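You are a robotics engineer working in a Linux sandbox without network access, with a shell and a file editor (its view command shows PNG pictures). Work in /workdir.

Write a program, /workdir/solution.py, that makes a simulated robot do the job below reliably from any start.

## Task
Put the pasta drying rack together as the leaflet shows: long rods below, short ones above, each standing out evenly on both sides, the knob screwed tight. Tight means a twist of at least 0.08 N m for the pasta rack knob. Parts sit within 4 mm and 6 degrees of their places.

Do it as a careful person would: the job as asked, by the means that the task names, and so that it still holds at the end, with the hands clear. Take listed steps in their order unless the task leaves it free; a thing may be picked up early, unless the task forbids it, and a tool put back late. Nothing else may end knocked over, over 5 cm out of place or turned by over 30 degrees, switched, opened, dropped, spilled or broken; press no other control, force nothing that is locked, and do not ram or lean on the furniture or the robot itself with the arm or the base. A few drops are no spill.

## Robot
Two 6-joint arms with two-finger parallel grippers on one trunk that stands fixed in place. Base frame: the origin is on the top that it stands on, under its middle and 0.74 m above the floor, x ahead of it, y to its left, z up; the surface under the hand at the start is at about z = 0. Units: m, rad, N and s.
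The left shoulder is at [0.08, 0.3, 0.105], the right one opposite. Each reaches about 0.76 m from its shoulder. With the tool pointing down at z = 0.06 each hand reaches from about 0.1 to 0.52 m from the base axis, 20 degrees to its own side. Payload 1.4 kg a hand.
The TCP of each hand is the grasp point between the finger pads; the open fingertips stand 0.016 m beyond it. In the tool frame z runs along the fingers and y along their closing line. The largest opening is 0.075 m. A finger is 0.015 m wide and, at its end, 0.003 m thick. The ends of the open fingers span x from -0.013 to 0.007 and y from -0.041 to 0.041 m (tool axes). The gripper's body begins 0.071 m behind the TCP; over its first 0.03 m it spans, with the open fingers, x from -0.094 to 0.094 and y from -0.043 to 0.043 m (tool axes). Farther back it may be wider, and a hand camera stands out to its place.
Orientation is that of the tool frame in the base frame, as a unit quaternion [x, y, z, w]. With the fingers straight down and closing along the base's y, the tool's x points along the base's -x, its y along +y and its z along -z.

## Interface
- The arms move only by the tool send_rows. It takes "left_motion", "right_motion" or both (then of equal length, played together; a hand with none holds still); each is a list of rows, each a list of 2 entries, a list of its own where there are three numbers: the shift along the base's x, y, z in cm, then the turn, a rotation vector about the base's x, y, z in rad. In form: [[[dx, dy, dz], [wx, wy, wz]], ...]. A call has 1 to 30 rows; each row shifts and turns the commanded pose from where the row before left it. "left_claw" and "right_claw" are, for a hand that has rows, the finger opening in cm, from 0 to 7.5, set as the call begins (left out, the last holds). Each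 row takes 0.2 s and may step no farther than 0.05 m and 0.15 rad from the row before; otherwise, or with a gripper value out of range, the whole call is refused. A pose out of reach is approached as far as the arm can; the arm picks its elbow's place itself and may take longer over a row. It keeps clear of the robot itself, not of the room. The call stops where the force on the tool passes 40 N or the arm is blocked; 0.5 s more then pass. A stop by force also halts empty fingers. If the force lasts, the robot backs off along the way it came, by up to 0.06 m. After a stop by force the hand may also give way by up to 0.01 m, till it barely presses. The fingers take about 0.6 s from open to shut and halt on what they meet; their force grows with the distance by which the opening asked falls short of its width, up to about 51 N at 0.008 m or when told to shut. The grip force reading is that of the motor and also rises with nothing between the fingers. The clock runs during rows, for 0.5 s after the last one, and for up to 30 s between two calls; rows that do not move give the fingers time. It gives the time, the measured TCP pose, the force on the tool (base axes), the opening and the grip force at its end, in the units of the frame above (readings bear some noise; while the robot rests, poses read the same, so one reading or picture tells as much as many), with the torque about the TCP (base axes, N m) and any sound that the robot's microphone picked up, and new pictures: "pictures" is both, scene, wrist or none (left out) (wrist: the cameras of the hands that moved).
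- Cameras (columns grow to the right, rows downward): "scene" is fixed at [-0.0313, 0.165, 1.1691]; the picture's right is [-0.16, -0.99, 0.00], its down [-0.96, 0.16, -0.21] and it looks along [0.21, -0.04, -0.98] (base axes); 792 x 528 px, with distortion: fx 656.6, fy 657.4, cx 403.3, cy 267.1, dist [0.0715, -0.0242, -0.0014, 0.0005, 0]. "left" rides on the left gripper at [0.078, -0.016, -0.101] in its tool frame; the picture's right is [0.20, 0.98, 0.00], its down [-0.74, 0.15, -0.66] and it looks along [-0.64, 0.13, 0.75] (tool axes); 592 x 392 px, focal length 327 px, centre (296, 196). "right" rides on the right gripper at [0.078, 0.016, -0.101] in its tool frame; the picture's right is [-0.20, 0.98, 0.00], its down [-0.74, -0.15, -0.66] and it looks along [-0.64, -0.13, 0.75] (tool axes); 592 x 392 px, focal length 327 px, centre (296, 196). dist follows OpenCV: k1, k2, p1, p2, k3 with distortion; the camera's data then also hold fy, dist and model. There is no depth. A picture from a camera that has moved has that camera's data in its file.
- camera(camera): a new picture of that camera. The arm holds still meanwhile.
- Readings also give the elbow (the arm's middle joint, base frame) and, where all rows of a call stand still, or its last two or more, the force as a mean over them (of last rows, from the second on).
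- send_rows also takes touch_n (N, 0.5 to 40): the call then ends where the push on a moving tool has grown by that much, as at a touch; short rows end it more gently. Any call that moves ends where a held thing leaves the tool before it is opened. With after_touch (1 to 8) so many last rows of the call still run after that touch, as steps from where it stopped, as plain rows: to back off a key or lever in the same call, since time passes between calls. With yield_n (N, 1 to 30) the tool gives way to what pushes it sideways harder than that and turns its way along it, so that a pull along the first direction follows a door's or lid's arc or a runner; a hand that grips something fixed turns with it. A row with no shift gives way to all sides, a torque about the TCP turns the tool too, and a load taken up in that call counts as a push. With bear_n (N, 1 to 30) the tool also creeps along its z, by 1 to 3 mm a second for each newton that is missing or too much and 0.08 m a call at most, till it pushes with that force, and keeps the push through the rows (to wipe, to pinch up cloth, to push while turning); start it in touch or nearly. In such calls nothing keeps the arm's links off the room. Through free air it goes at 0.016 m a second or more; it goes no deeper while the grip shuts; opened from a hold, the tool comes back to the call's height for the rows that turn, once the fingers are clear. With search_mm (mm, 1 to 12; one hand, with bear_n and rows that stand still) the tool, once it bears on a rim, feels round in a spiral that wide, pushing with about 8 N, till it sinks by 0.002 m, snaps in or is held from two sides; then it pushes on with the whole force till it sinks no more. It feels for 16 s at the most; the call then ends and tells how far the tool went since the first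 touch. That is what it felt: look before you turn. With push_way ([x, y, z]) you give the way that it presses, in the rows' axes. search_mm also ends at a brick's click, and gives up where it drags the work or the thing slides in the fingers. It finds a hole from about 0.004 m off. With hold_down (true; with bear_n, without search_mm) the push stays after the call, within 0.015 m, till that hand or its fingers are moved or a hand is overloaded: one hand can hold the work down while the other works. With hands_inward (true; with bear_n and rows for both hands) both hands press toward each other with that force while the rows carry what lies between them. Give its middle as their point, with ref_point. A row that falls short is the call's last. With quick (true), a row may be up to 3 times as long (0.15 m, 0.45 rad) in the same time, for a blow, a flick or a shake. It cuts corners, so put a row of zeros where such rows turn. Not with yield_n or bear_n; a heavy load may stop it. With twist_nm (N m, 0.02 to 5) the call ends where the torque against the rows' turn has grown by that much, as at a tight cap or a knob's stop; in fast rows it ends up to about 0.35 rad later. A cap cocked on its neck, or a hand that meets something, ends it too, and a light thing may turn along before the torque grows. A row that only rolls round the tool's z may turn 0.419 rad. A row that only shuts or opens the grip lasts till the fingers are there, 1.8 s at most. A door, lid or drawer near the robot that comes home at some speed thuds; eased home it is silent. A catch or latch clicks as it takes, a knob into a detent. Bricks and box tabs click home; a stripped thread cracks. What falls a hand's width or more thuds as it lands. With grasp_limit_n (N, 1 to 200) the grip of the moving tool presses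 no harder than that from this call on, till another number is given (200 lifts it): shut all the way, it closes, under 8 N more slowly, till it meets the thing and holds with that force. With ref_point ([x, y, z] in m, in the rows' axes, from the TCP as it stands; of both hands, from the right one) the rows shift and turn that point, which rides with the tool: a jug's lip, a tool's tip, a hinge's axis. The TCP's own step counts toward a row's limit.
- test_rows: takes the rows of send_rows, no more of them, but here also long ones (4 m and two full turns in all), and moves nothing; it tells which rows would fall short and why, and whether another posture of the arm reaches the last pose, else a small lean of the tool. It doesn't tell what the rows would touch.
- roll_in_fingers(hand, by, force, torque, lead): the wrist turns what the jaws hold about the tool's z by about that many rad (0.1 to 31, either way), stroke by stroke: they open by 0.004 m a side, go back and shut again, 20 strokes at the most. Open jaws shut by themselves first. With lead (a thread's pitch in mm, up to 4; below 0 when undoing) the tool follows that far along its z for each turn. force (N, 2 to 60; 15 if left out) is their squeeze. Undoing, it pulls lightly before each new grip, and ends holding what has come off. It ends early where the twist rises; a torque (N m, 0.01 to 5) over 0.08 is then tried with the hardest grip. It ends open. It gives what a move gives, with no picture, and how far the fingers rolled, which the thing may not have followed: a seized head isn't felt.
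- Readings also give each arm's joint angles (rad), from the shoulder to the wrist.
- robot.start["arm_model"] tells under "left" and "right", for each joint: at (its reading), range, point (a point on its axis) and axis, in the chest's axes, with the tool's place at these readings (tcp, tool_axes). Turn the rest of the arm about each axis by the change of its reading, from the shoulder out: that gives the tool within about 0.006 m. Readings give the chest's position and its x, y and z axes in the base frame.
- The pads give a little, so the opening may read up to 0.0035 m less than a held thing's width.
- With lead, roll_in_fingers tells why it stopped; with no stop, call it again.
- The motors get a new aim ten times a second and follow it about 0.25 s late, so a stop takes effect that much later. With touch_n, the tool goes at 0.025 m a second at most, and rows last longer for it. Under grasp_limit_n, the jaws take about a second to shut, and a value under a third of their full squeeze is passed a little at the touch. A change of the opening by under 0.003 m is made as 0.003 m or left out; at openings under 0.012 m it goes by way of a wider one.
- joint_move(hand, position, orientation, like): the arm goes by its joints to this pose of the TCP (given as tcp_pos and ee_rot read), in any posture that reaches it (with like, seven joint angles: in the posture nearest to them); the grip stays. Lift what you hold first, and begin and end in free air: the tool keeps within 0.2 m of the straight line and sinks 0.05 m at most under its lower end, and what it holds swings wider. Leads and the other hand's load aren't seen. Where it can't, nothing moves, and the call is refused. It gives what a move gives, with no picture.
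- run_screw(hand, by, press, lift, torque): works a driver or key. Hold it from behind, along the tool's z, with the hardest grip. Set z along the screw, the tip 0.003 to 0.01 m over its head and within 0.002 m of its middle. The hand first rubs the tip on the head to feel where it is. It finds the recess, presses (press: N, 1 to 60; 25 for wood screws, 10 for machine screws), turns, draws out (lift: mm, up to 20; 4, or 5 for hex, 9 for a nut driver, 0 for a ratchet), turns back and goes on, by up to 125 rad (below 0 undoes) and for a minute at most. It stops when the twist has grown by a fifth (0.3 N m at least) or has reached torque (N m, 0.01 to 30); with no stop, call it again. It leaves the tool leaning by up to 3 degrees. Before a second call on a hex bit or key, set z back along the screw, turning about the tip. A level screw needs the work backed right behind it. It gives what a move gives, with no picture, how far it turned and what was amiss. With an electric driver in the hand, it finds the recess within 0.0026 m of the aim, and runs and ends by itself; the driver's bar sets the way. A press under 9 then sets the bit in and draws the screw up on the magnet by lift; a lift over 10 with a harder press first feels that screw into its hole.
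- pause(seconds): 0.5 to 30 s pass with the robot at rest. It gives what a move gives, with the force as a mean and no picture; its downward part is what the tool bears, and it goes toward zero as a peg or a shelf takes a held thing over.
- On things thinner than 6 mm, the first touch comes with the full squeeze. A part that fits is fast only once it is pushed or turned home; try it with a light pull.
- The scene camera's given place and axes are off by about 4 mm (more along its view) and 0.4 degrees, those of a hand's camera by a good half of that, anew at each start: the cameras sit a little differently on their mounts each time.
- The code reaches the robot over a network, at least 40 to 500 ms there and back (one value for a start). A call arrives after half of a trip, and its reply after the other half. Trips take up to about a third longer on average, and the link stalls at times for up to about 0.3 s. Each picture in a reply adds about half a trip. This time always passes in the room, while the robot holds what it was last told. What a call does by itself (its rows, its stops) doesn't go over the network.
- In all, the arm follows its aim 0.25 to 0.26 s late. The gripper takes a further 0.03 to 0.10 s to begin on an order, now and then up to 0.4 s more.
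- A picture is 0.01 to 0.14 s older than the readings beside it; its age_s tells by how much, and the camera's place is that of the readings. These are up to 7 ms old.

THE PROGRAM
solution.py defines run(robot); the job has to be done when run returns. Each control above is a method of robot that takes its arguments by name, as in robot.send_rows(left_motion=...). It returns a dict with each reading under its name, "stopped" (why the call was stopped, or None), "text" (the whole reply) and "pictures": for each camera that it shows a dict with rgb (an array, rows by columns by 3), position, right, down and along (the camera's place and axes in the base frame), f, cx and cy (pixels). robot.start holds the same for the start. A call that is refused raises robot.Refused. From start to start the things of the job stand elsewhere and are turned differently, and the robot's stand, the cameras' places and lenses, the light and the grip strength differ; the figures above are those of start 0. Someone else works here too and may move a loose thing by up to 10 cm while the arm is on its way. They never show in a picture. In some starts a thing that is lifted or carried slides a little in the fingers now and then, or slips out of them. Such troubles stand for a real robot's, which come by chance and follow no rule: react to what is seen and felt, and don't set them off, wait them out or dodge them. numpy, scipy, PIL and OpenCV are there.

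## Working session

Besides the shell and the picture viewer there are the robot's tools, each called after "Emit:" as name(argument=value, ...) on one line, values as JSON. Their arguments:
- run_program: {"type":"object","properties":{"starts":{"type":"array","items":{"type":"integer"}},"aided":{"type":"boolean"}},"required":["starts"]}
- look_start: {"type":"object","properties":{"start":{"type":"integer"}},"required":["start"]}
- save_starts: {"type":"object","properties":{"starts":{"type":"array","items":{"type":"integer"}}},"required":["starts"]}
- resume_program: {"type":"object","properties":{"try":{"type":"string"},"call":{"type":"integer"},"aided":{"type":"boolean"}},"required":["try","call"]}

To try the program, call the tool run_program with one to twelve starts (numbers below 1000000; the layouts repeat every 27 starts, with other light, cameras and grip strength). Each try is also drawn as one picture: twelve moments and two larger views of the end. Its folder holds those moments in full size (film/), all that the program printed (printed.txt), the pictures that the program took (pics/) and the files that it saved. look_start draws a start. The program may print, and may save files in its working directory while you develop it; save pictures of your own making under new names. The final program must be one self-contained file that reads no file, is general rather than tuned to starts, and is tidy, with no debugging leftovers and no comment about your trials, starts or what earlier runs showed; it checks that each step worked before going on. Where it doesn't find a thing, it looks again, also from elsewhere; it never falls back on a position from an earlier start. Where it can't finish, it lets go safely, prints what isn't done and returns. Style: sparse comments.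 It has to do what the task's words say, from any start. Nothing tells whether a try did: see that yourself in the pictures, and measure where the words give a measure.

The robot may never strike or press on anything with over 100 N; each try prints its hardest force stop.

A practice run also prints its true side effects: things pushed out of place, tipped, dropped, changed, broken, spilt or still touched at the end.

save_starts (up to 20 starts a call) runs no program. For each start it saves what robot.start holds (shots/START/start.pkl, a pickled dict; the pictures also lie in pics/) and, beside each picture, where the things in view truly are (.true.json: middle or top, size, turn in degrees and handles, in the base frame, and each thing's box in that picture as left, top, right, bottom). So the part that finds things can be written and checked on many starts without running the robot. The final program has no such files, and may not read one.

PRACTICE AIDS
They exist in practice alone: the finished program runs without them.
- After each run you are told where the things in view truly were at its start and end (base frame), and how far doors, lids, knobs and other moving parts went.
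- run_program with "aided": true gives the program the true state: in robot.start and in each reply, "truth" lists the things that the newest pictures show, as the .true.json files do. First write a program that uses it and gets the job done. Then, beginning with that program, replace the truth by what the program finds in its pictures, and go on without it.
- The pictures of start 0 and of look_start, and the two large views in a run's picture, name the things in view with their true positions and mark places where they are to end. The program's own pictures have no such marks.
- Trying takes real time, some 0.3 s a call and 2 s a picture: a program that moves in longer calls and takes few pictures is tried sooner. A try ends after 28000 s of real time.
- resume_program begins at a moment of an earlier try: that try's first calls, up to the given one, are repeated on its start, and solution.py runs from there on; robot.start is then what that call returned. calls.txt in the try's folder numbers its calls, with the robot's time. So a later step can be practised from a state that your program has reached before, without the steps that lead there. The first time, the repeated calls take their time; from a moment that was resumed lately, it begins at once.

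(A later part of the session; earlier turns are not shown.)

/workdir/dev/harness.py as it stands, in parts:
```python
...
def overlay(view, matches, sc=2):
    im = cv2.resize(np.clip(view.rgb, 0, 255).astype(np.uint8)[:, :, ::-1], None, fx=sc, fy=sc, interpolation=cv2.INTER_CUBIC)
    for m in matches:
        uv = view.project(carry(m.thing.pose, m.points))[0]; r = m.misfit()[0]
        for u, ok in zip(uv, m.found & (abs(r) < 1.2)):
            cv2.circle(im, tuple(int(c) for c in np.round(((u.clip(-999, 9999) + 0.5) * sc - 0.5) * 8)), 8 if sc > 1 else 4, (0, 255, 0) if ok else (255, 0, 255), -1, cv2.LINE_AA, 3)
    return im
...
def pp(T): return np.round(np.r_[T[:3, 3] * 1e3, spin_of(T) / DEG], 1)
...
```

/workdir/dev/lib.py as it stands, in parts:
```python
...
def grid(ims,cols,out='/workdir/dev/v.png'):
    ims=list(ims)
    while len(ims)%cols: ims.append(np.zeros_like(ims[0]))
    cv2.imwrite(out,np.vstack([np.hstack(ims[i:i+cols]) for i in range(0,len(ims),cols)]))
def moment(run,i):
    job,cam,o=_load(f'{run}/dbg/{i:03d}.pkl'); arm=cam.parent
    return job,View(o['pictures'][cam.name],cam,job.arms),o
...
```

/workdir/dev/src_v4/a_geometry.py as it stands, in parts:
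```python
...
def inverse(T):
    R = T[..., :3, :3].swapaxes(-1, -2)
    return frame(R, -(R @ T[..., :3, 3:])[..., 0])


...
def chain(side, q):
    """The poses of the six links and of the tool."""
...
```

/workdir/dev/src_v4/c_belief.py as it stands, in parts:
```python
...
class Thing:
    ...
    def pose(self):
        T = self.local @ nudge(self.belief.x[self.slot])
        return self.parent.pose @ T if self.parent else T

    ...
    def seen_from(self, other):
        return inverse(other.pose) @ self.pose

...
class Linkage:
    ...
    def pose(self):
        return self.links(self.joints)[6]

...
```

View /workdir/dev/v.png

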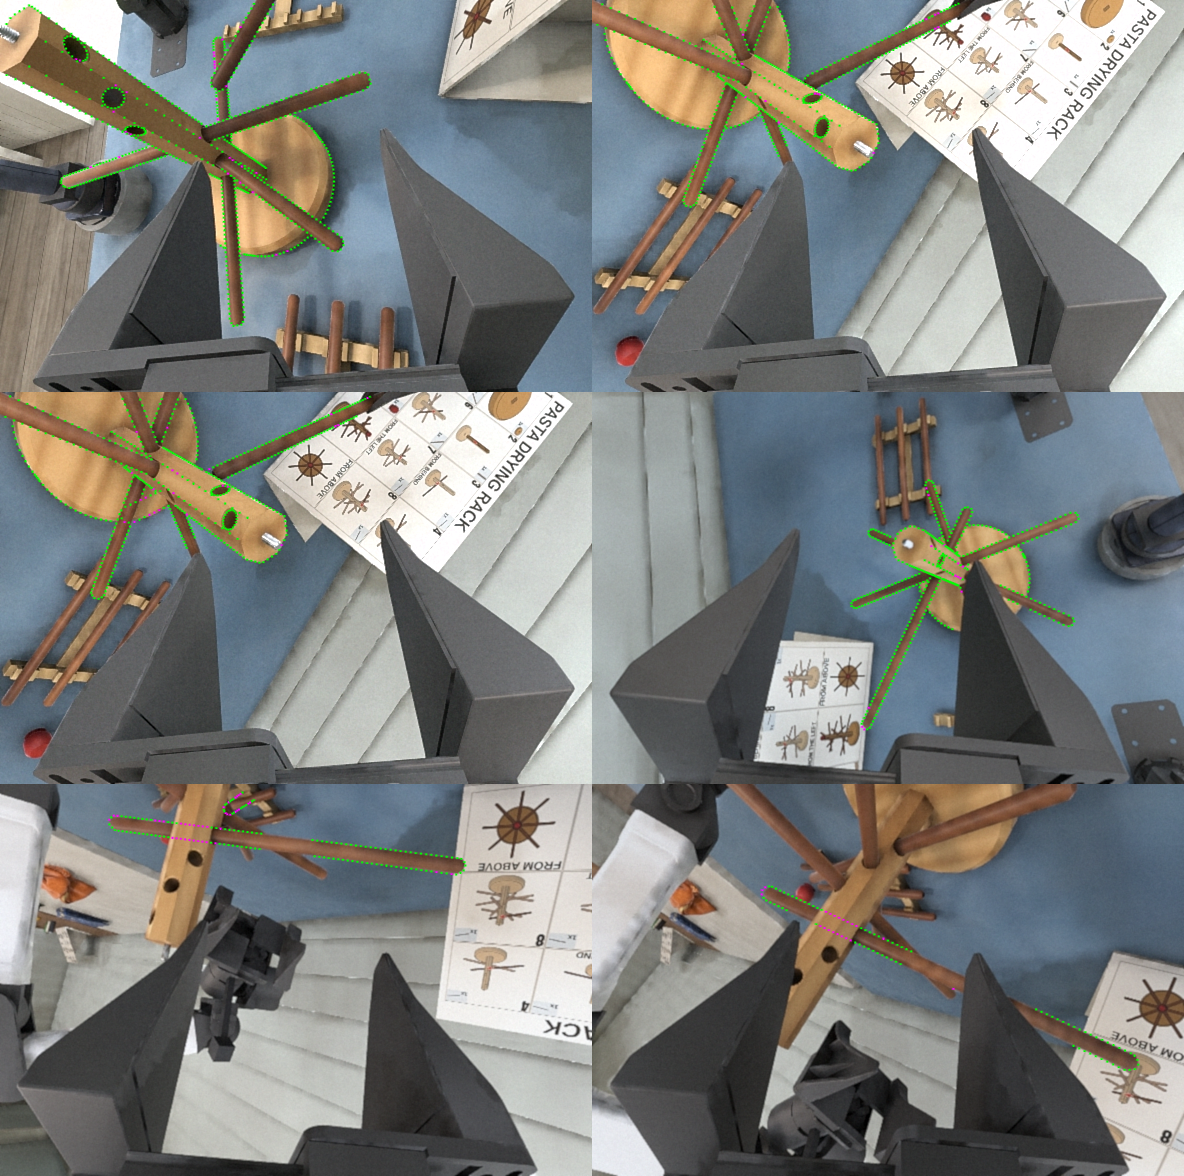

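```bash
cd /workdir && cat > dev/t54.py <<'E'
exec(open('/workdir/dev/lib.py').read())
ims=[]
for i in (100,101,103,107,108,111):
    b,v,o=moment('runs/032_start61',i); a=b.arms[0]; r=b.at_hand
    print(i,np.round(a.read,2),'aim-read',pp(a.aim)-pp(chain(1,a.read)[6]),'F',o.get('left_contact_force'),'rod',np.round(r.pose[:3,3]*1e3),np.round(r.pose[:3,2],3),'hand in rod',np.round(inverse(r.seen_from(a))[:3,3]*1e3))
    print('    ',[(t['name'][-4:],t['centre'],t['yaw']) for t in o['truth'] if 'post' in t['name'] or 'foot' in t['name'] or 'rod' in t['name'] and t['centre'][2]>0.15])
    ims.append(overlay(v,[],1))
grid(ims,2)
E
python dev/t54.py; grep -h "leave progress" runs/032_*/log.txt | sed 's/.*progress \[ *//; s/\].*//' | awk '$1>100{printf "%.0f ", $2}'; echo;  grep -h "push_rod" runs/03[02]_*/log.txt | awk '$5<100{printf "%.0f ", $5}'
```

```text
100 [ 0.07 -0.24  2.05  0.59  0.52 -0.97] aim-read [ 0.6  0.3  2.2  0.4 -0.3 -0.3] F None rod [325. 105. 167.] [-0.637 -0.771 -0.001] hand in rod [ -12.    0. -126.]
     [('foot', [0.228, -0.011, 0.015], -85.0), ('post', [0.228, -0.011, 0.144], -85.0), (' rod', [0.376, 0.166, 0.166], -130.0)]
101 [-0.56 -0.56  2.27  0.52  0.08 -1.47] aim-read [-3.9 -4.6  1.1 -0.1  1.4 -1.3] F None rod [235.  -8. 164.] [-0.626 -0.779 -0.029] hand in rod [ -12.    0. -126.]
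     [('foot', [0.228, -0.013, 0.015], -85.0), ('post', [0.225, -0.016, 0.145], -85.0), (' rod', [0.284, 0.055, 0.167], -130.0)]
103 [-0.59 -0.57  2.27  0.54  0.07 -1.5 ] aim-read [-2.2 -2.8  4.6  0.4  0.3 -1.8] F None rod [226. -13. 162.] [-0.633 -0.774 -0.022] hand in rod [ -12.    0. -127.]
     [('foot', [0.228, -0.013, 0.015], -85.0), ('post', [0.225, -0.013, 0.144], -85.0), (' rod', [0.276, 0.049, 0.167], -130.0)]
107 [-0.06 -0.06  1.77  1.05  0.54 -0.93] aim-read [ 0.3 -1.3  0.5  0.1  0.2  0. ] F None rod [279.  50. 164.] [-0.654 -0.756  0.028] hand in rod [ -31.   -1. -143.]
     [('foot', [0.228, -0.013, 0.015], -85.0), ('post', [0.228, -0.013, 0.144], -85.0), (' rod', [0.28, 0.049, 0.164], -130.0)]
108 [-0.36 -0.22  2.    0.79  0.4  -1.27] aim-read [-11.7  -5.6  -2.2  -0.5   3.6  -1. ] F None rod [242.  -9. 163.] [-0.632 -0.775 -0.017] hand in rod [  -3.   -0. -137.]
     [('foot', [0.195, -0.063, 0.015], -84.0), ('post', [0.192, -0.066, 0.145], -84.0), (' rod', [0.241, -0.007, 0.166], -130.0)]
111 [-0.4  -0.24  2.01  0.79  0.39 -1.31] aim-read [-10.5  -5.5  -0.2   0.5   2.8  -0.9] F None rod [235. -16. 164.] [-0.632 -0.775 -0.   ] hand in rod [  -4.    0. -136.]
     [('foot', [0.191, -0.068, 0.015], -84.0), ('post', [0.188, -0.071, 0.144], -84.0), (' rod', [0.234, -0.015, 0.166], -129.0)]
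2 3 0 1 2 2 0 2 4 0 3 1 1 1 1 2 0 2 1 1 0 1 3 1 2 1 1 2 2 1 0 1 0 4 3 0 2 0 9 1 2 2 1 3 1 1 2 2 2 1 2 2 1 0 1 0 1 2 1 1 1 2 1 1 1 1 1 2 1 1 1 3 1 1 1 1 1 1 0 2 2 2 2 1 
6 6 2 4 4 -33 -4 3 3 3 -3 -2 3 -2 2 4 -3 -4 -2 -2 4 3 -34 -2 -2 -3 3 3 -2 2 -2 3 -2 -3 3 -4 3 2 2 -6 -3 -3 -4 81 -11 82 71 2 -1 -3 3 46 9 -5 3 -4 3 -4 -2 -2 2 -2 3 5 -3 
```

View /workdir/dev/v.png

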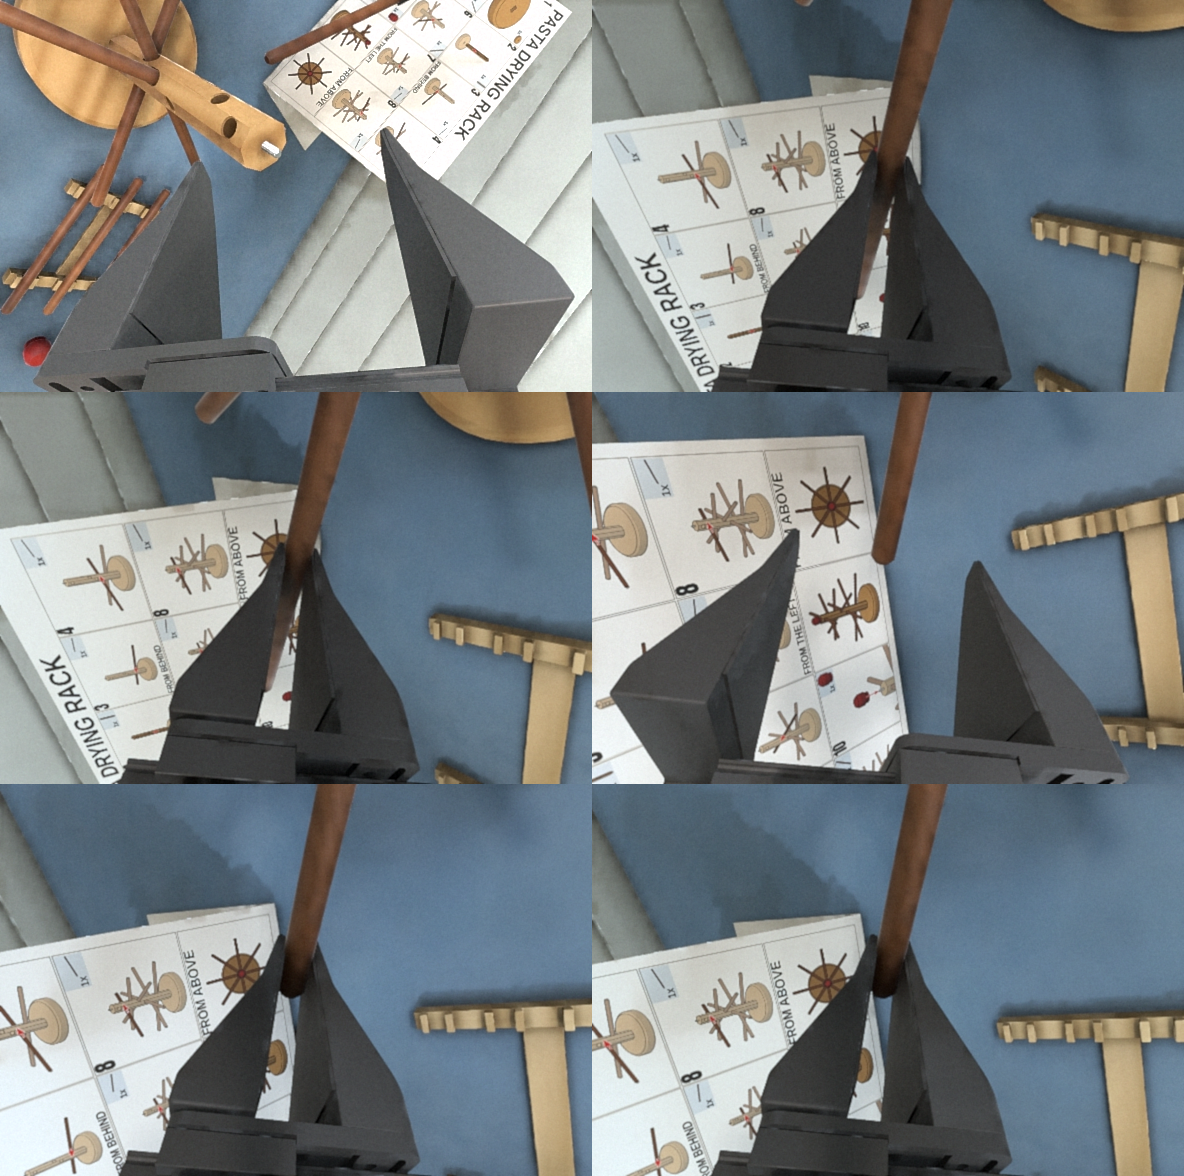

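```bash
cd /workdir && for f in runs/03[02]_*/log.txt; do grep -v "   fit\|TRUTH" $f | awk -v f=${f:5:11} '{L[NR]=$0} /push_rod/ && ($5<100) && ($5>8||$5<-8){print f; for(i=NR-9;i<=NR;i++) if (L[i]~/glance|measure done|push_rod|settle|CHECK/) print "  " substr(L[i],1,80)}'; done | grep -v "^$" | head -60; cat dev/slips.py
```

```text
030_start28
  [875 2496s] push_rod right 3.7
  [877 2499s] glance done True progress [1.4 0.9] doubt [0.64 0.39 0.81]
  [879 2503s] glance done True progress [4.5 0.5] doubt [0.64 0.34 0.8 ]
  [881 2507s] glance done True progress [-25.   1.] doubt [0.51 0.26 0.84]
  [883 2512s] glance done True progress [7.9 1.1] doubt [0.49 0.23 0.78]
  [891 2538s] measure done [ -23.9   23.3  135.3 -101.    56.5  108.5] foot [322.1
  [898 2557s] push_rod right -33.3
030_start49
  [373 947s] push_rod right 127.0
  [376 957s] glance done False progress [116.9   6.6] doubt [1.05 0.74 1.18]
  [378 964s] glance done False progress [93.8  4.8] doubt [1.84 2.51 1.74]
  [380 971s] glance done False progress [120.8   5.8] doubt [1.14 0.73 1.02]
  [382 977s] glance done False progress [123.2   5.3] doubt [1.13 0.72 1.15]
  [393 1032s] measure done [ -5.   -4.9 189.7 -11.9  93.4  57.9] foot [ 417.4 -271
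  [400 1063s] push_rod right -33.8
032_start61
  [298 808s] push_rod left 167.0
  [301 818s] glance done False progress [157.6   9.1] doubt [1.33 1.2  0.65]
  [303 822s] glance done False progress [166.2   9.1] doubt [1.   0.67 0.56]
  [305 825s] glance done False progress [167.   9.] doubt [0.98 0.63 0.55]
  [312 846s] measure done [-56.6  57.5 133.6  62.9  62.1  -0.8] foot [227.2 -11.2 
  [319 862s] push_rod left 80.6
032_start61
  [326 880s] glance done False progress [75.7  8.7] doubt [1.22 1.7  1.97]
  [328 886s] glance done False progress [78.7  8.9] doubt [1.32 1.91 2.21]
  [350 1002s] measure done [  6.4  -7.1 135.4  53.3  70.4 -11.7] foot [245.5  -2.2
  [358 1029s] push_rod left -10.9
032_start61
  [415 1219s] glance done True progress [127.7   1. ] doubt [0.39 0.56 0.43]
  [421 1234s] measure done [  -0.1    0.5  162.7  126.8    0.2 -127.3] foot [191.7
  [421 1234s] CHECKPOINT fit_rod4
  [426 1252s] measure done [ 57.4 -58.6 134.   55.9  72.5 -12.2] foot [191.9 -67.9
  [433 1269s] push_rod left 82.2
032_start61
  [537 1761s] glance done False progress [128.5   2.2] doubt [0.61 0.41 0.43]
  [539 1765s] glance done False progress [127.1   2. ] doubt [0.6  0.4  0.42]
  [546 1785s] measure done [  0.1   0.4 189.8 -63.9  63.6   0.2] foot [ 157.  -130
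  [546 1785s] CHECKPOINT fit_rod5
  [551 1805s] measure done [ 49.3 -51.  133.6 -92.7  73.  120.2] foot [ 157.  -130
  [559 1825s] push_rod left 71.2
032_start64
  [217 626s] settle done progress [-4.   0.8] doubt [0.83 1.03 0.78]
  [219 630s] push_rod right 167.0
  [222 640s] glance done True progress [167.4   1.5] doubt [0.7  0.64 0.75]
  [228 659s] measure done [  0.6  45.9 107.7  60.4  78.6 -81.1] foot [280.1  75.5 
  [235 678s] push_rod right 46.2
032_start64
  [235 678s] push_rod right 46.2
  [237 681s] glance done True progress [6.  6.2] doubt [0.7  0.45 0.99]
  [239 686s] glance done True progress [40.1  3.4] doubt [0.69 0.33 0.92]
  [241 690s] glance done True progress [40.7  3.5] doubt [0.68 0.31 0.9 ]
  [243 694s] glance done True progress [41.4  2.9] doubt [0.67 0.29 0.87]
  [249 712s] measure done [  0.6   9.  108.5  53.9  90.3 -91.8] foot [267.1 115.4 
  [256 732s] push_rod right 9.1
exec(open('/workdir/dev/lib.py').read())
for run in sys.argv[1:]:
    out=[]; prev=None
    for i in range(1,len(glob.glob(f'runs/{run}/dbg/*.pkl'))+1):
        job,cam,o=_load(f'runs/{run}/dbg/{i:03d}.pkl'); th=o.get('truth') or []
        arm=[a for a in job.arms if a.held]
        if not arm: prev=None; continue
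        arm=arm[0]; t=arm.held; mid={'post':0.114,'knob':0.0155}.get(t.name,0)*EZ; c=carry(t.pose,mid)
        cand=[np.array(x['centre']) for x in th if x['name'].endswith(t.name.replace(' rod',' drying rod'))]
        if not cand: continue
        tr=min(cand,key=lambda p:norm(p-c)); loc=carry(inverse(arm.pose),tr)
        if prev is None: prev=carry(inverse(arm.pose),c)
        if norm(loc-prev)>0.0065: out.append(f'{i} {t.name} {np.round((loc-prev)*1e3).astype(int)} (world off {np.round((tr-c)*1e3).astype(int)}) hold {np.round(pp(inverse(t.seen_from(arm)))[[0,2]])} w{arm.opening*1e3:.1f}')
        prev=loc
    print(run,'\n   '.join(out))
```

```bash
cd /workdir && wc -l dev/src/*.py && cat dev/mk.sh && cat dev/src/a*.py dev/src/b*.py
```

```text
   190 dev/src/a_geometry.py
   264 dev/src/b_shapes.py
   187 dev/src/c_belief.py
   320 dev/src/d_vision.py
   124 dev/src/e_arm.py
   268 dev/src/f_cell.py
   175 dev/src/g_survey.py
   250 dev/src/h_hands.py
   321 dev/src/i_job.py
  2099 total
#!/bin/bash
cd /workdir; cat dev/src/*.py dev/harness.py $1 > solution.py; python -m pyflakes solution.py 2>/dev/null | grep -v "_time\|_tb\|redefinition" ; python -c "import solution"
"""Assembles the pasta drying rack: post into the foot, seven rods from the bottom up, knob on top.

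The arms' readings are some degrees off, so the program keeps one Gaussian belief over the arms' errors and the
parts' poses and refines it by fitting the parts' outlines to the edges in every picture.
"""
import itertools
from collections import namedtuple
from contextlib import suppress
from functools import cache

import cv2
import numpy as np
from scipy.linalg import block_diag
from scipy.ndimage import minimum_filter1d
from scipy.spatial.transform import Rotation

MM = 1e-3
DEG = np.pi / 180
EX, EY, EZ = np.eye(3)
X, Y, Z = range(3)
norm = np.linalg.norm


class Setback(Exception):
    """A step did not work out; it may be tried again."""


class Shortfall(Setback):
    """The robot kept an arm from going all the way."""


class Defeat(Exception):
    """A step has been tried often enough."""


# ---------------------------------------------------------------- geometry (poses are 4 x 4, or stacks of them)

def spin(vector):
    return Rotation.from_rotvec(vector).as_matrix() if np.ndim(vector) > 1 else cv2.Rodrigues(np.array(vector, float))[0]


def spin_of(T):
    return Rotation.from_matrix(T[..., :3, :3]).as_rotvec()


def frame(R, p=np.zeros(3)):
    T = np.zeros(np.broadcast_shapes(R.shape[:-2], np.shape(p)[:-1]) + (4, 4))
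    T[..., :3, :3], T[..., :3, 3], T[..., 3, 3] = R, p, 1
    return T


def shift(p):
    return frame(np.eye(3), p)


def slide(axis, distance):
    return shift(np.multiply.outer(distance, np.eye(3)[axis]))


def turn(axis, angle):
    T = shift(np.zeros(np.shape(angle) + (3,)))
    i, j = (axis + 1) % 3, (axis + 2) % 3
    T[..., i, i] = T[..., j, j] = np.cos(angle)
    T[..., j, i], T[..., i, j] = np.sin(angle), -np.sin(angle)
    return T


def about(point, T):
    return shift(point) @ T @ shift(-point)


def inverse(T):
    R = T[..., :3, :3].swapaxes(-1, -2)
    return frame(R, -(R @ T[..., :3, 3:])[..., 0])


def carry(T, points):
    return np.asarray(points) @ T[..., :3, :3].swapaxes(-1, -2) + (T[..., None, :3, 3] if np.ndim(points) > 1 else T[..., :3, 3])


def unit(v):
    return v / (norm(v, axis=-1, keepdims=True) + 1e-12)


def wrap(angle, period=2 * np.pi):
    return (angle + period / 2) % period - period / 2


def ramp(x, zero, one):
    return np.clip((x - zero) / (one - zero), 0, 1)


def bearing(v):
    return np.arctan2(v[..., 1], v[..., 0])


def swing(a, b):
    """The shortest rotation vector that takes direction a to b."""
    axis = np.cross(a, b)
    return unit(axis) * np.arctan2(norm(axis, axis=-1), np.sum(a * b, -1))[..., None]


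def gap(A, B):
    trace = np.sum(A[..., :3, :3] * B[..., :3, :3], (-1, -2))
    return norm((B - A)[..., :3, 3], axis=-1), np.arccos(np.clip((trace - 1) / 2, -1, 1))


def line(A, B):
    far, wide = gap(A, B)
    t = np.linspace(0, 1, int(far / 0.005 + wide / 0.03) + 2)[:, None]
    return frame(spin(spin_of(B @ inverse(A)) * t) @ A[:3, :3], A[:3, 3] + (B - A)[:3, 3] * t)


# ---------------------------------------------------------------- kinematics

SIDES = {'left': 1, 'right': -1}
UPPER_ARM, FOREARM, FOREARM_BEND, WRIST_LINK = 0.264, np.hypot(0.06, 0.245), np.arctan2(0.06, 0.245), 0.074
JOINT_AXES = [Z, Y, Y, Y, X, Z]
LINKS = shift([(0.02, 0, 0), (0, 0, UPPER_ARM), (-0.06, 0, 0.245), (0, 0, WRIST_LINK), (0, 0, 0), (0.044, 0, 0.1663)])
JOINT_LOW = np.array([-2.5, -1.5359, 0.035, -1.5359, -1.5359, -2.059])
JOINT_HIGH = np.array([2.5, 2.059, 3.054, 1.5359, 1.5359, 2.059])
LINK_WEIGHT = np.array([0, 14, 10, 4.5, 4, 6])


def shoulder(side):
    return np.array([0.06, 0.3 * side, 0.105])


def chain(side, q):
    """The poses of the six links and of the tool."""
    poses, T = [], shift(shoulder(side))
    for i, axis in enumerate(JOINT_AXES):
        poses.append(T @ turn(axis, q[..., i]))
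        T = poses[-1] @ LINKS[i]
    return np.array(poses + [T])


def joints_for(side, T):
    w = carry(T, -LINKS[5, :3, 3]) - shoulder(side)
    M = turn(Z, -bearing(w)) @ T
    pitch = np.arctan2(M[..., 0, 2], M[..., 2, 2]) % (2 * np.pi)
    out, up = norm(w[..., :2], axis=-1) - 0.02 - WRIST_LINK * np.sin(pitch), w[..., 2] - WRIST_LINK * np.cos(pitch)
    bend = np.arccos(np.clip((out ** 2 + up ** 2 - UPPER_ARM ** 2 - FOREARM ** 2) / (2 * UPPER_ARM * FOREARM), -1, 1))
    lift = np.arctan2(out, up) - np.arctan2(FOREARM * np.sin(bend), UPPER_ARM + FOREARM * np.cos(bend))
    elbow = bend + FOREARM_BEND
    return np.stack([bearing(w), lift, elbow, pitch - lift - elbow, -np.arcsin(np.clip(M[..., 1, 2], -1, 1)),
                     np.arctan2(M[..., 1, 0], M[..., 1, 1])], -1)


def joint_room(q):
    """How far the posture is from the joints' ends, a stretched arm, a folded wrist and a wrist over the shoulder."""
    low = np.maximum(JOINT_LOW, [-1.7, -1.3, FOREARM_BEND + 0.2, -2, -1.42, -3])
    high = np.minimum(JOINT_HIGH, [1.7, 2, 2.85, 2, 1.42, 3])
    pitches = np.cumsum(q[..., 1:4], -1) - [0, FOREARM_BEND, 0]
    out = np.sin(pitches) @ [UPPER_ARM, FOREARM, WRIST_LINK]
    return np.min([np.minimum(q - low, high - q).min(-1), 4 * (out - 0.03), pitches[..., 2] - 0.4], 0)


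def screws(side, q):
    """The tool's world twist for each joint, as columns."""
    links = chain(side, q)[:6]
    axes = links[range(6), :3, JOINT_AXES]
    return np.vstack([np.cross(links[:, :3, 3], axes).T, axes.T])


def weight_torques(side, q):
    links = chain(side, q)
    points, axes = links[:6, :3, 3], links[range(6), :3, JOINT_AXES]
    centres = (points + np.vstack([points[1:], carry(links[5], [0.02, 0, 0.16])])) / 2
    moment = np.cumsum((LINK_WEIGHT[:, None] * centres)[::-1], 0)[::-1]
    lever = moment - np.cumsum(LINK_WEIGHT[::-1])[::-1, None] * points
    return axes[:, 1] * lever[:, 0] - axes[:, 0] * lever[:, 1]


def read_joints(name, reply):
    """The joint angles in a reply, sharpened by its reading of the tool's pose."""
    side = SIDES[name]
    q = (reply[name + '_joint angles'] - np.pi / 2 * np.eye(7)[5])[[0, 1, 3, 4, 5, 6]] * [-side, 1, 1, 1, -side, -side]
    T = chain(side, q)[6]
    off = inverse(T) @ frame(Rotation.from_quat(reply[name + '_ee_rot']).as_matrix(), reply[name + '_tcp_pos'])
    trust = np.array([8, 8, 8, 0.8, 0.8, 0.8])
    J = trust[:, None] * np.linalg.solve(twists(T), screws(side, q))
    return q + np.linalg.solve(J.T @ J + np.eye(6), J.T @ (trust * np.r_[off[:3, 3], spin_of(off)]))


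def camera_mount(side):
    along, right = unit(np.array([-0.6431, 0.1332 * side, 0.7542])), unit(np.array([0.1332 * side, 0.6431, 0]))
    return frame(np.array([right, np.cross(along, right), along]).T, (0.078, -0.0161 * side, -0.1008))


# ---------------------------------------------------------------- the parts' shapes, each about its own z

FOOT_RADIUS, FOOT_HEIGHT = 0.085, 0.03
SOCKET = (0.012, 0.008)
POST_FLAT, POST_LENGTH, TENON_LENGTH, STUD_LENGTH = 0.017, 0.235, 0.021, 0.014
THREAD_DEPTH = 0.008  # the knob slides so far down the stud before it has to be turned
HOLE_RADIUS = 0.0062
HOLES = [slide(Z, 0.0552 + 0.027 * i) @ turn(Z, 45 * i * DEG) @ turn(Y, np.pi / 2) for i in range(7)]
ROD_RADIUS, LONG, SHORT = 0.006, 0.30, 0.22
REST_HEIGHT, REST_PITCH = 0.018, 0.046
KNOB_RADIUS, KNOB_WAIST = 0.016, 0.017
KNOB_HEAD = [(0.0118, 0.005), (0.0158, 0.01), (0.0159, 0.024), (0.0112, 0.0307)]
KNOB_NECK = [(0.0129, 0), (0.0118, 0.005)]
ALL_ROUND = turn(Z, np.arange(0, 360, 15) * DEG)
OUTLINE, HOLE_RIM, CREASE = range(3)


def ring(radius, z, n=48, phase=0.0):
    a = phase + np.arange(n) * 2 * np.pi / n
    return np.c_[radius * np.cos(a), radius * np.sin(a), np.full(n, z)]


def lathe(profile, n=48, phase=0.0):
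    return np.vstack([ring(r, z, n, phase) for r, z in profile])


def on_axis(*heights):
    return np.outer(heights, EZ)


def rectangle(a, b, z):
    return np.array([[a, b, z], [-a, b, z], [-a, -b, z], [a, -b, z]])


def lattice(*values):
    return np.array(list(itertools.product(*values)), float)


def loop(corners, kind):
    return corners, np.roll(corners, -1, 0), kind


def weighted(*groups):
    return np.vstack([np.c_[points, np.full(len(points), w / len(points))] for points, w in groups])


def box_distance(points, low, high):
    return norm(points - np.clip(points, low, high), axis=-1)


class Shape:
    """What a part looks like and how it can be held.

    solids: corners of its convex pieces. probes: places that show (+) or don't show (-) its colour.
    restings, yaws: how it can lie on the table. symmetries: turns that change nothing.
    holds: poses of a hand on it, of which only the firm ones do for fitting it. jaws: the opening before and in a hold.
    """

    restings, yaws, symmetries, firm = [np.eye(4)], [0], turn(Z, np.array([0, np.pi])), True

    def __init__(self, colour, solids, probes, width=0.0, weight=0.0):
        self.colour, self.solids, self.probes, self.width, self.weight = colour, solids, probes, width, weight
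        self.jaws = width + 0.026, 0
        self.drums = [(norm(s[:, :2], axis=1).max(), s[:, 2].min(), s[:, 2].max()) for s in solids]
        self.middle = solids[0].mean(0)
        self.balls = np.array([[0, 0, z, r] for r, low, high in self.drums
                               for z in np.linspace(low + 0.6 * r, high - 0.6 * r, int((high - low) / 0.018) + 1)])

    def marks(self, eye):
        """Edges on the first solid's faces, as seen from eye."""
        return []

    def distance(self, points):
        flat = np.stack([norm(points[..., :2], axis=-1), points[..., 2]], -1)
        return np.min([box_distance(flat, (0, low), (r, high)) for r, low, high in self.drums], 0)

    def lying(self, height):
        return slide(Z, height) @ turn(Y, np.pi / 2) @ shift(-self.middle)

    def set_holds(self, places, leans, depths, cost, rolls=(0,)):
        """Holds across the axis: at places along it (mm), leaning (degrees), with the axis so far beyond the TCP (mm)."""
        place, lean, depth, roll, flip = (lattice(places, leans, depths, rolls, (0, 180)) * [MM, DEG, MM, DEG, DEG]).T
        holds = slide(Z, place) @ turn(Z, roll) @ turn(Y, np.pi / 2 + lean) @ turn(Z, flip) @ slide(Z, -depth)
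        fits = (self.distance(carry(holds, HAND_BALLS[:, :3])) - HAND_BALLS[:, 3]).min(1) > 0.004
        self.holds, self.costs = holds[fits], (cost(place, lean) + 40 * (depth - depth.min()))[fits]


class Foot(Shape):
    def __init__(self):
        body = lathe([(FOOT_RADIUS, 0), (FOOT_RADIUS, FOOT_HEIGHT - 0.005), (FOOT_RADIUS - 0.005, FOOT_HEIGHT)], 96)
        probes = weighted((lathe([(r, FOOT_HEIGHT) for r in (0.04, 0.062, 0.072, 0.079)], 12), 1),
                          (lathe([(r, 0.018) for r in (0.091, 0.1)], 12), -0.7))
        super().__init__('wood', [body], probes)
        lean = np.array([-15, 0, 15]) * DEG
        self.holds = slide(Z, FOOT_HEIGHT) @ turn(Y, np.pi - lean) @ shift([0.003, 0, -0.006])  # fingertips in the socket
        self.costs, self.jaws = abs(lean), (0, 0.007)

    def marks(self, eye):
        return [loop(rectangle(*SOCKET, FOOT_HEIGHT), HOLE_RIM)]


class Post(Shape):
    def __init__(self):
        corner = POST_FLAT / np.cos(np.pi / 8)
        body = lathe([(corner, 0), (corner, POST_LENGTH)], 8, np.pi / 8)
        tenon = np.vstack([rectangle(*SOCKET, 0), rectangle(*SOCKET, -TENON_LENGTH)])
        along = np.linspace(0, POST_LENGTH - 0.005, 10)
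        probes = weighted((lathe([(0.011, z) for z in along], 4), 1), (lathe([(0.032, z) for z in along], 8), -0.7),
                          (on_axis(-TENON_LENGTH - 0.01, POST_LENGTH + 0.012), -0.15))
        super().__init__('wood', [body, tenon], probes, 2 * POST_FLAT, 1.4)
        self.drums.append((0.003, POST_LENGTH, POST_LENGTH + STUD_LENGTH))
        self.restings, self.yaws = self.lying(POST_FLAT) @ turn(Z, np.arange(4) * np.pi / 4), np.arange(0, 360, 6) * DEG
        self.set_holds((115, 145, 175, 210), (-25, 0, 12, 28, 42), (3, 9), rolls=range(0, 180, 15),
                       cost=lambda place, lean: 3 * (place - 0.115) + 0.1 * abs(lean))
        self.firm = abs(wrap(bearing(self.holds[:, :3, 1]), np.pi / 4)) < DEG

    def lookalikes(self, T):
        return [T @ about(self.middle, turn(X, end) @ turn(Z, roll * np.pi / 4)) for end in (0, np.pi) for roll in range(4)]

    def marks(self, eye):
        def faces(i):
            return eye[0] * np.cos(i * np.pi / 4) + eye[1] * np.sin(i * np.pi / 4) - POST_FLAT

        edges = []
        for (i, hole), side in itertools.product(enumerate(HOLES), (1, -1)):
            if faces(i + 2 - 2 * side) > 0.3 * norm(eye - hole[:3, 3]):
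                edges.append(loop(carry(hole, ring(HOLE_RADIUS, side * POST_FLAT, 24)), HOLE_RIM))
        for i in range(8):
            if min(faces(i), faces(i + 1)) > 0.3 * norm(eye[:2]):
                edges.append((self.solids[0][[i]], self.solids[0][[i + 8]], CREASE))
        return edges


class Rod(Shape):
    def __init__(self, length):
        self.half = h = length / 2
        body = lathe([(0.0035, -h), (ROD_RADIUS, 0.004 - h), (ROD_RADIUS, h - 0.004), (0.0035, h)], 24)
        along = np.linspace(0.004 - h, h - 0.004, 16)
        probes = weighted((on_axis(*along), 1), (lathe([(0.015, z) for z in along[::3]], 4), -0.6),
                          (on_axis(*(s * (h + d) for s in (1, -1) for d in (0.005, 0.015, 0.03))), -0.5))
        super().__init__('rod', [body], probes, 2 * ROD_RADIUS, 0.8 * length)
        self.restings, self.yaws = [self.lying(ROD_RADIUS)], np.arange(0, 180, 3) * DEG
        self.symmetries = np.concatenate([ALL_ROUND, ALL_ROUND @ turn(X, np.pi)])
        self.set_holds(-np.linspace(48, h / MM - 16, 5), (-42, -28, -14, 0, 14, 28, 42), (3, 11),
                       cost=lambda place, lean: 0.5 * abs(place) + 0.2 * abs(lean))

    def lookalikes(self, T):
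        return [T]


class Knob(Shape):
    def __init__(self):
        rays = unit(np.delete(lattice(*[(-1, 0, 1)] * 3), 13, 0))
        probes = weighted((0.012 * rays + KNOB_WAIST * EZ, 1.1), (0.027 * rays + KNOB_WAIST * EZ, -0.8))
        super().__init__('red', [lathe(KNOB_HEAD, 32), lathe(KNOB_NECK, 32)], probes, 2 * KNOB_RADIUS, 0.2)
        self.restings, self.symmetries = [np.eye(4), self.lying(KNOB_RADIUS)], ALL_ROUND
        self.set_holds([KNOB_WAIST / MM], (5, 15, 25, 35, 45, 47, 52, 60, 75, 90), [1], cost=lambda place, lean: 0 * lean)

    def lookalikes(self, T):
        turns = [np.eye(4), turn(X, np.pi), *ALL_ROUND[::2] @ turn(Y, np.pi / 2)]
        return [shift(carry(T, self.middle)) @ R @ shift(-self.middle) for R in turns]


class Leaflet:
    """A board that leans back along x from its lower edge."""

    colour, drums, middle = 'paper', [], np.zeros(3)
    restings, yaws = [np.eye(4)], np.arange(-44, 45, 4) * DEG
    board = turn(Y, 35 * DEG)
    solids = [carry(board, lattice([0], [-0.21, 0.21], [0, 0.325]))]
    across = np.linspace(-0.2, 0.2, 11)
    probes = weighted((carry(board, lattice([0], across, [0.012, 0.03, 0.07, 0.12, 0.2, 0.3])), 0.7),
                      (carry(board, lattice([0], [-0.2, 0.2], [0.015, 0.04, 0.07, 0.1])), 0.3),
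                      (carry(board, lattice([0], [-0.25, -0.222, 0.222, 0.25], [0.015, 0.04, 0.07])), -0.3),
                      (lattice([-0.01, -0.03, -0.06], across, [0]), -0.7))

    def distance(self, points):
        return box_distance(carry(inverse(self.board), points), (0, -0.21, 0), (0.2, 0.21, 0.325)) - 0.006


class Rest:
    """The bars that a row of rods lies on. It is found by those rods; they point along x, the second over the origin."""

    colour, drums, middle = 'rod', [], np.zeros(3)
    restings, yaws = [np.eye(4)], np.arange(0, 180, 3) * DEG

    def __init__(self, length, count):
        rod, self.span, self.sides = Rod(length), 0.3 * length, np.array([-1.5, count - 1.5]) * REST_PITCH
        self.seats = slide(Y, (np.arange(count) - 1) * REST_PITCH) @ rod.lying(REST_HEIGHT)
        self.probes = np.vstack(place_balls(self.seats, rod.probes)) / [1, 1, 1, count]
        self.solids = [lattice([-self.span - 0.01, self.span + 0.01], self.sides, [0, REST_HEIGHT])]

    def distance(self, points):
        folded = np.where([True, False, False], abs(points), points)
        bars = box_distance(folded, (self.span - 0.008, self.sides[0], 0), (self.span + 0.008, self.sides[1], REST_HEIGHT))
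        return np.minimum(bars, box_distance(folded - EY * self.sides.mean(), (0, -0.009, 0), (self.span, 0.009, 0.0045)))


class Crown:
    """The room that a finished rack may take up, however it is turned and if it is shifted a little."""

    shape = Shape('rod', [lathe([(length / 2 + 0.04, z) for z in (0, top)]) for length, top in ((LONG, 0.175), (SHORT, 0.26))], None)


def hits_drum(eye, points, drum, margin):
    """Whether the sight lines from eye to the points pass through a cylinder about z."""
    radius, low, high = drum
    d = points - eye
    a, b = np.sum(d[..., :2] ** 2, -1) + 1e-12, np.sum((d * eye)[..., :2], -1)
    square = b * b - a * (np.sum(eye[..., :2] ** 2, -1) - (radius + margin) ** 2)
    root = np.sqrt(np.maximum(square, 0))
    ends = [(z - eye[..., 2]) / (d[..., 2] + 1e-12) for z in (low - margin, high + margin)]
    enter, leave = np.maximum((-b - root) / a, np.minimum(*ends)), np.minimum((-b + root) / a, np.maximum(*ends))
    return (square > 0) & (np.maximum(enter, 0) < np.minimum(leave, 1))


# ---------------------------------------------------------------- the robot's shape

FINGER = np.array([[8, 0, 17], [-8.3, 0.1, 10.8], [6.4, 2.7, 15.1], [4.2, 0.3, -4.3], [8.6, 7.3, -13.7],
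                   [2.7, 3.1, -52.6], [-70.6, 2.9, -63.1], [7.7, 27.6, -59.3], [-14, 24, -78], [-16, 0, -74.4]]) * MM
SLIDER = lattice([-14], [-37, 22], [-55, -80]) * MM
RAIL = lattice([-14], [-46, 46], [-59, -80]) * MM
OPEN = 0.075

# Balls (x, y, z, radius) that wrap a finger, the hand and, by their number in the chain, the links.
FINGER_BALLS = np.array([[3, 2, 11, 5], [-5, 2, 8, 5], [-4, 3, -4, 9], [-1, 6, -21, 10], [-21, 4, -22, 10],
                         [-4, 11, -44, 14], [-28, 7, -42, 12], [-48, 4, -49, 9]]) * MM
HAND_BALLS = np.vstack([lattice([-12, -44, -76], [-28, 28], [-77], [21]),
                        [[84, 0, -108, 28], [45, 0, -112, 16], [12, 0, -115, 14]]]) * MM
LINK_BALLS = [(5, np.array([[0, 0, 48, 34], [0, 0, 0, 37]]) * MM),
              (3, np.array([[-62, 0, 74, 42], [0, 0, 0, 46]]) * MM),
              (2, np.array([[-60, 0, z, 38] for z in (195, 145, 95, 45)]) * MM),
              (1, np.array([[0, 0, 264, 55], [0, 0, 200, 43], [0, 0, 140, 43], [0, 0, 75, 43], [0, 0, 0, 56]]) * MM),
              (0, np.array([[0, 0, -65, 54]]) * MM)]
FINGER_END, HAND_END, WRIST_END, FOREARM_END, ARM_END = 16, 25, 29, 33, 39
NO_BALLS = np.zeros((0, 4))
ARM_COLUMN = np.array([[0, 0, -65, 54], [15, 0, 0, 60], [0, 0, 70, 70], [0, 0, 140, 85], [20, 0, 220, 110], [40, 0, 330, 140]]) * MM
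MAST = np.array([[0, 0, 30, 56], [0, 0, 70, 40], *([-z / 10, 0, z, 30] for z in range(110, 800, 40))]) * MM
BODY = np.vstack([MAST, lattice([60], [-370, -230, 230, 370], [30], [53]) * MM])


def gripper_solids(opening):
    finger = FINGER + EY * opening / 2
    return [piece * [1, s, 1] for piece in (finger[:7], finger[4:]) for s in (1, -1)] + [SLIDER + EY * opening / 2, RAIL]


def place_balls(T, balls):
    centres = carry(T, balls[..., :3])
    return np.concatenate([centres, np.broadcast_to(balls[..., 3:], centres[..., :1].shape)], -1)


def ball_gaps(a, b):
    """For each ball of a, the gap to the nearest of b."""
    p, q = a[..., :3], b[..., :3].swapaxes(-1, -2)
    apart = np.sum(p * p, -1, keepdims=True) + np.sum(q * q, -2, keepdims=True) - 2 * p @ q
    return (np.sqrt(abs(apart)) - b[..., None, :, 3]).min(-1, initial=1.0) - a[..., 3]


def arm_balls(links, opening):
    finger = FINGER_BALLS + [0, opening / 2, 0, 0]
    hand = np.vstack([finger, finger * [1, -1, 1, 1], HAND_BALLS])
    return np.concatenate([place_balls(links[i], balls) for i, balls in [(6, hand)] + LINK_BALLS], -2)
```

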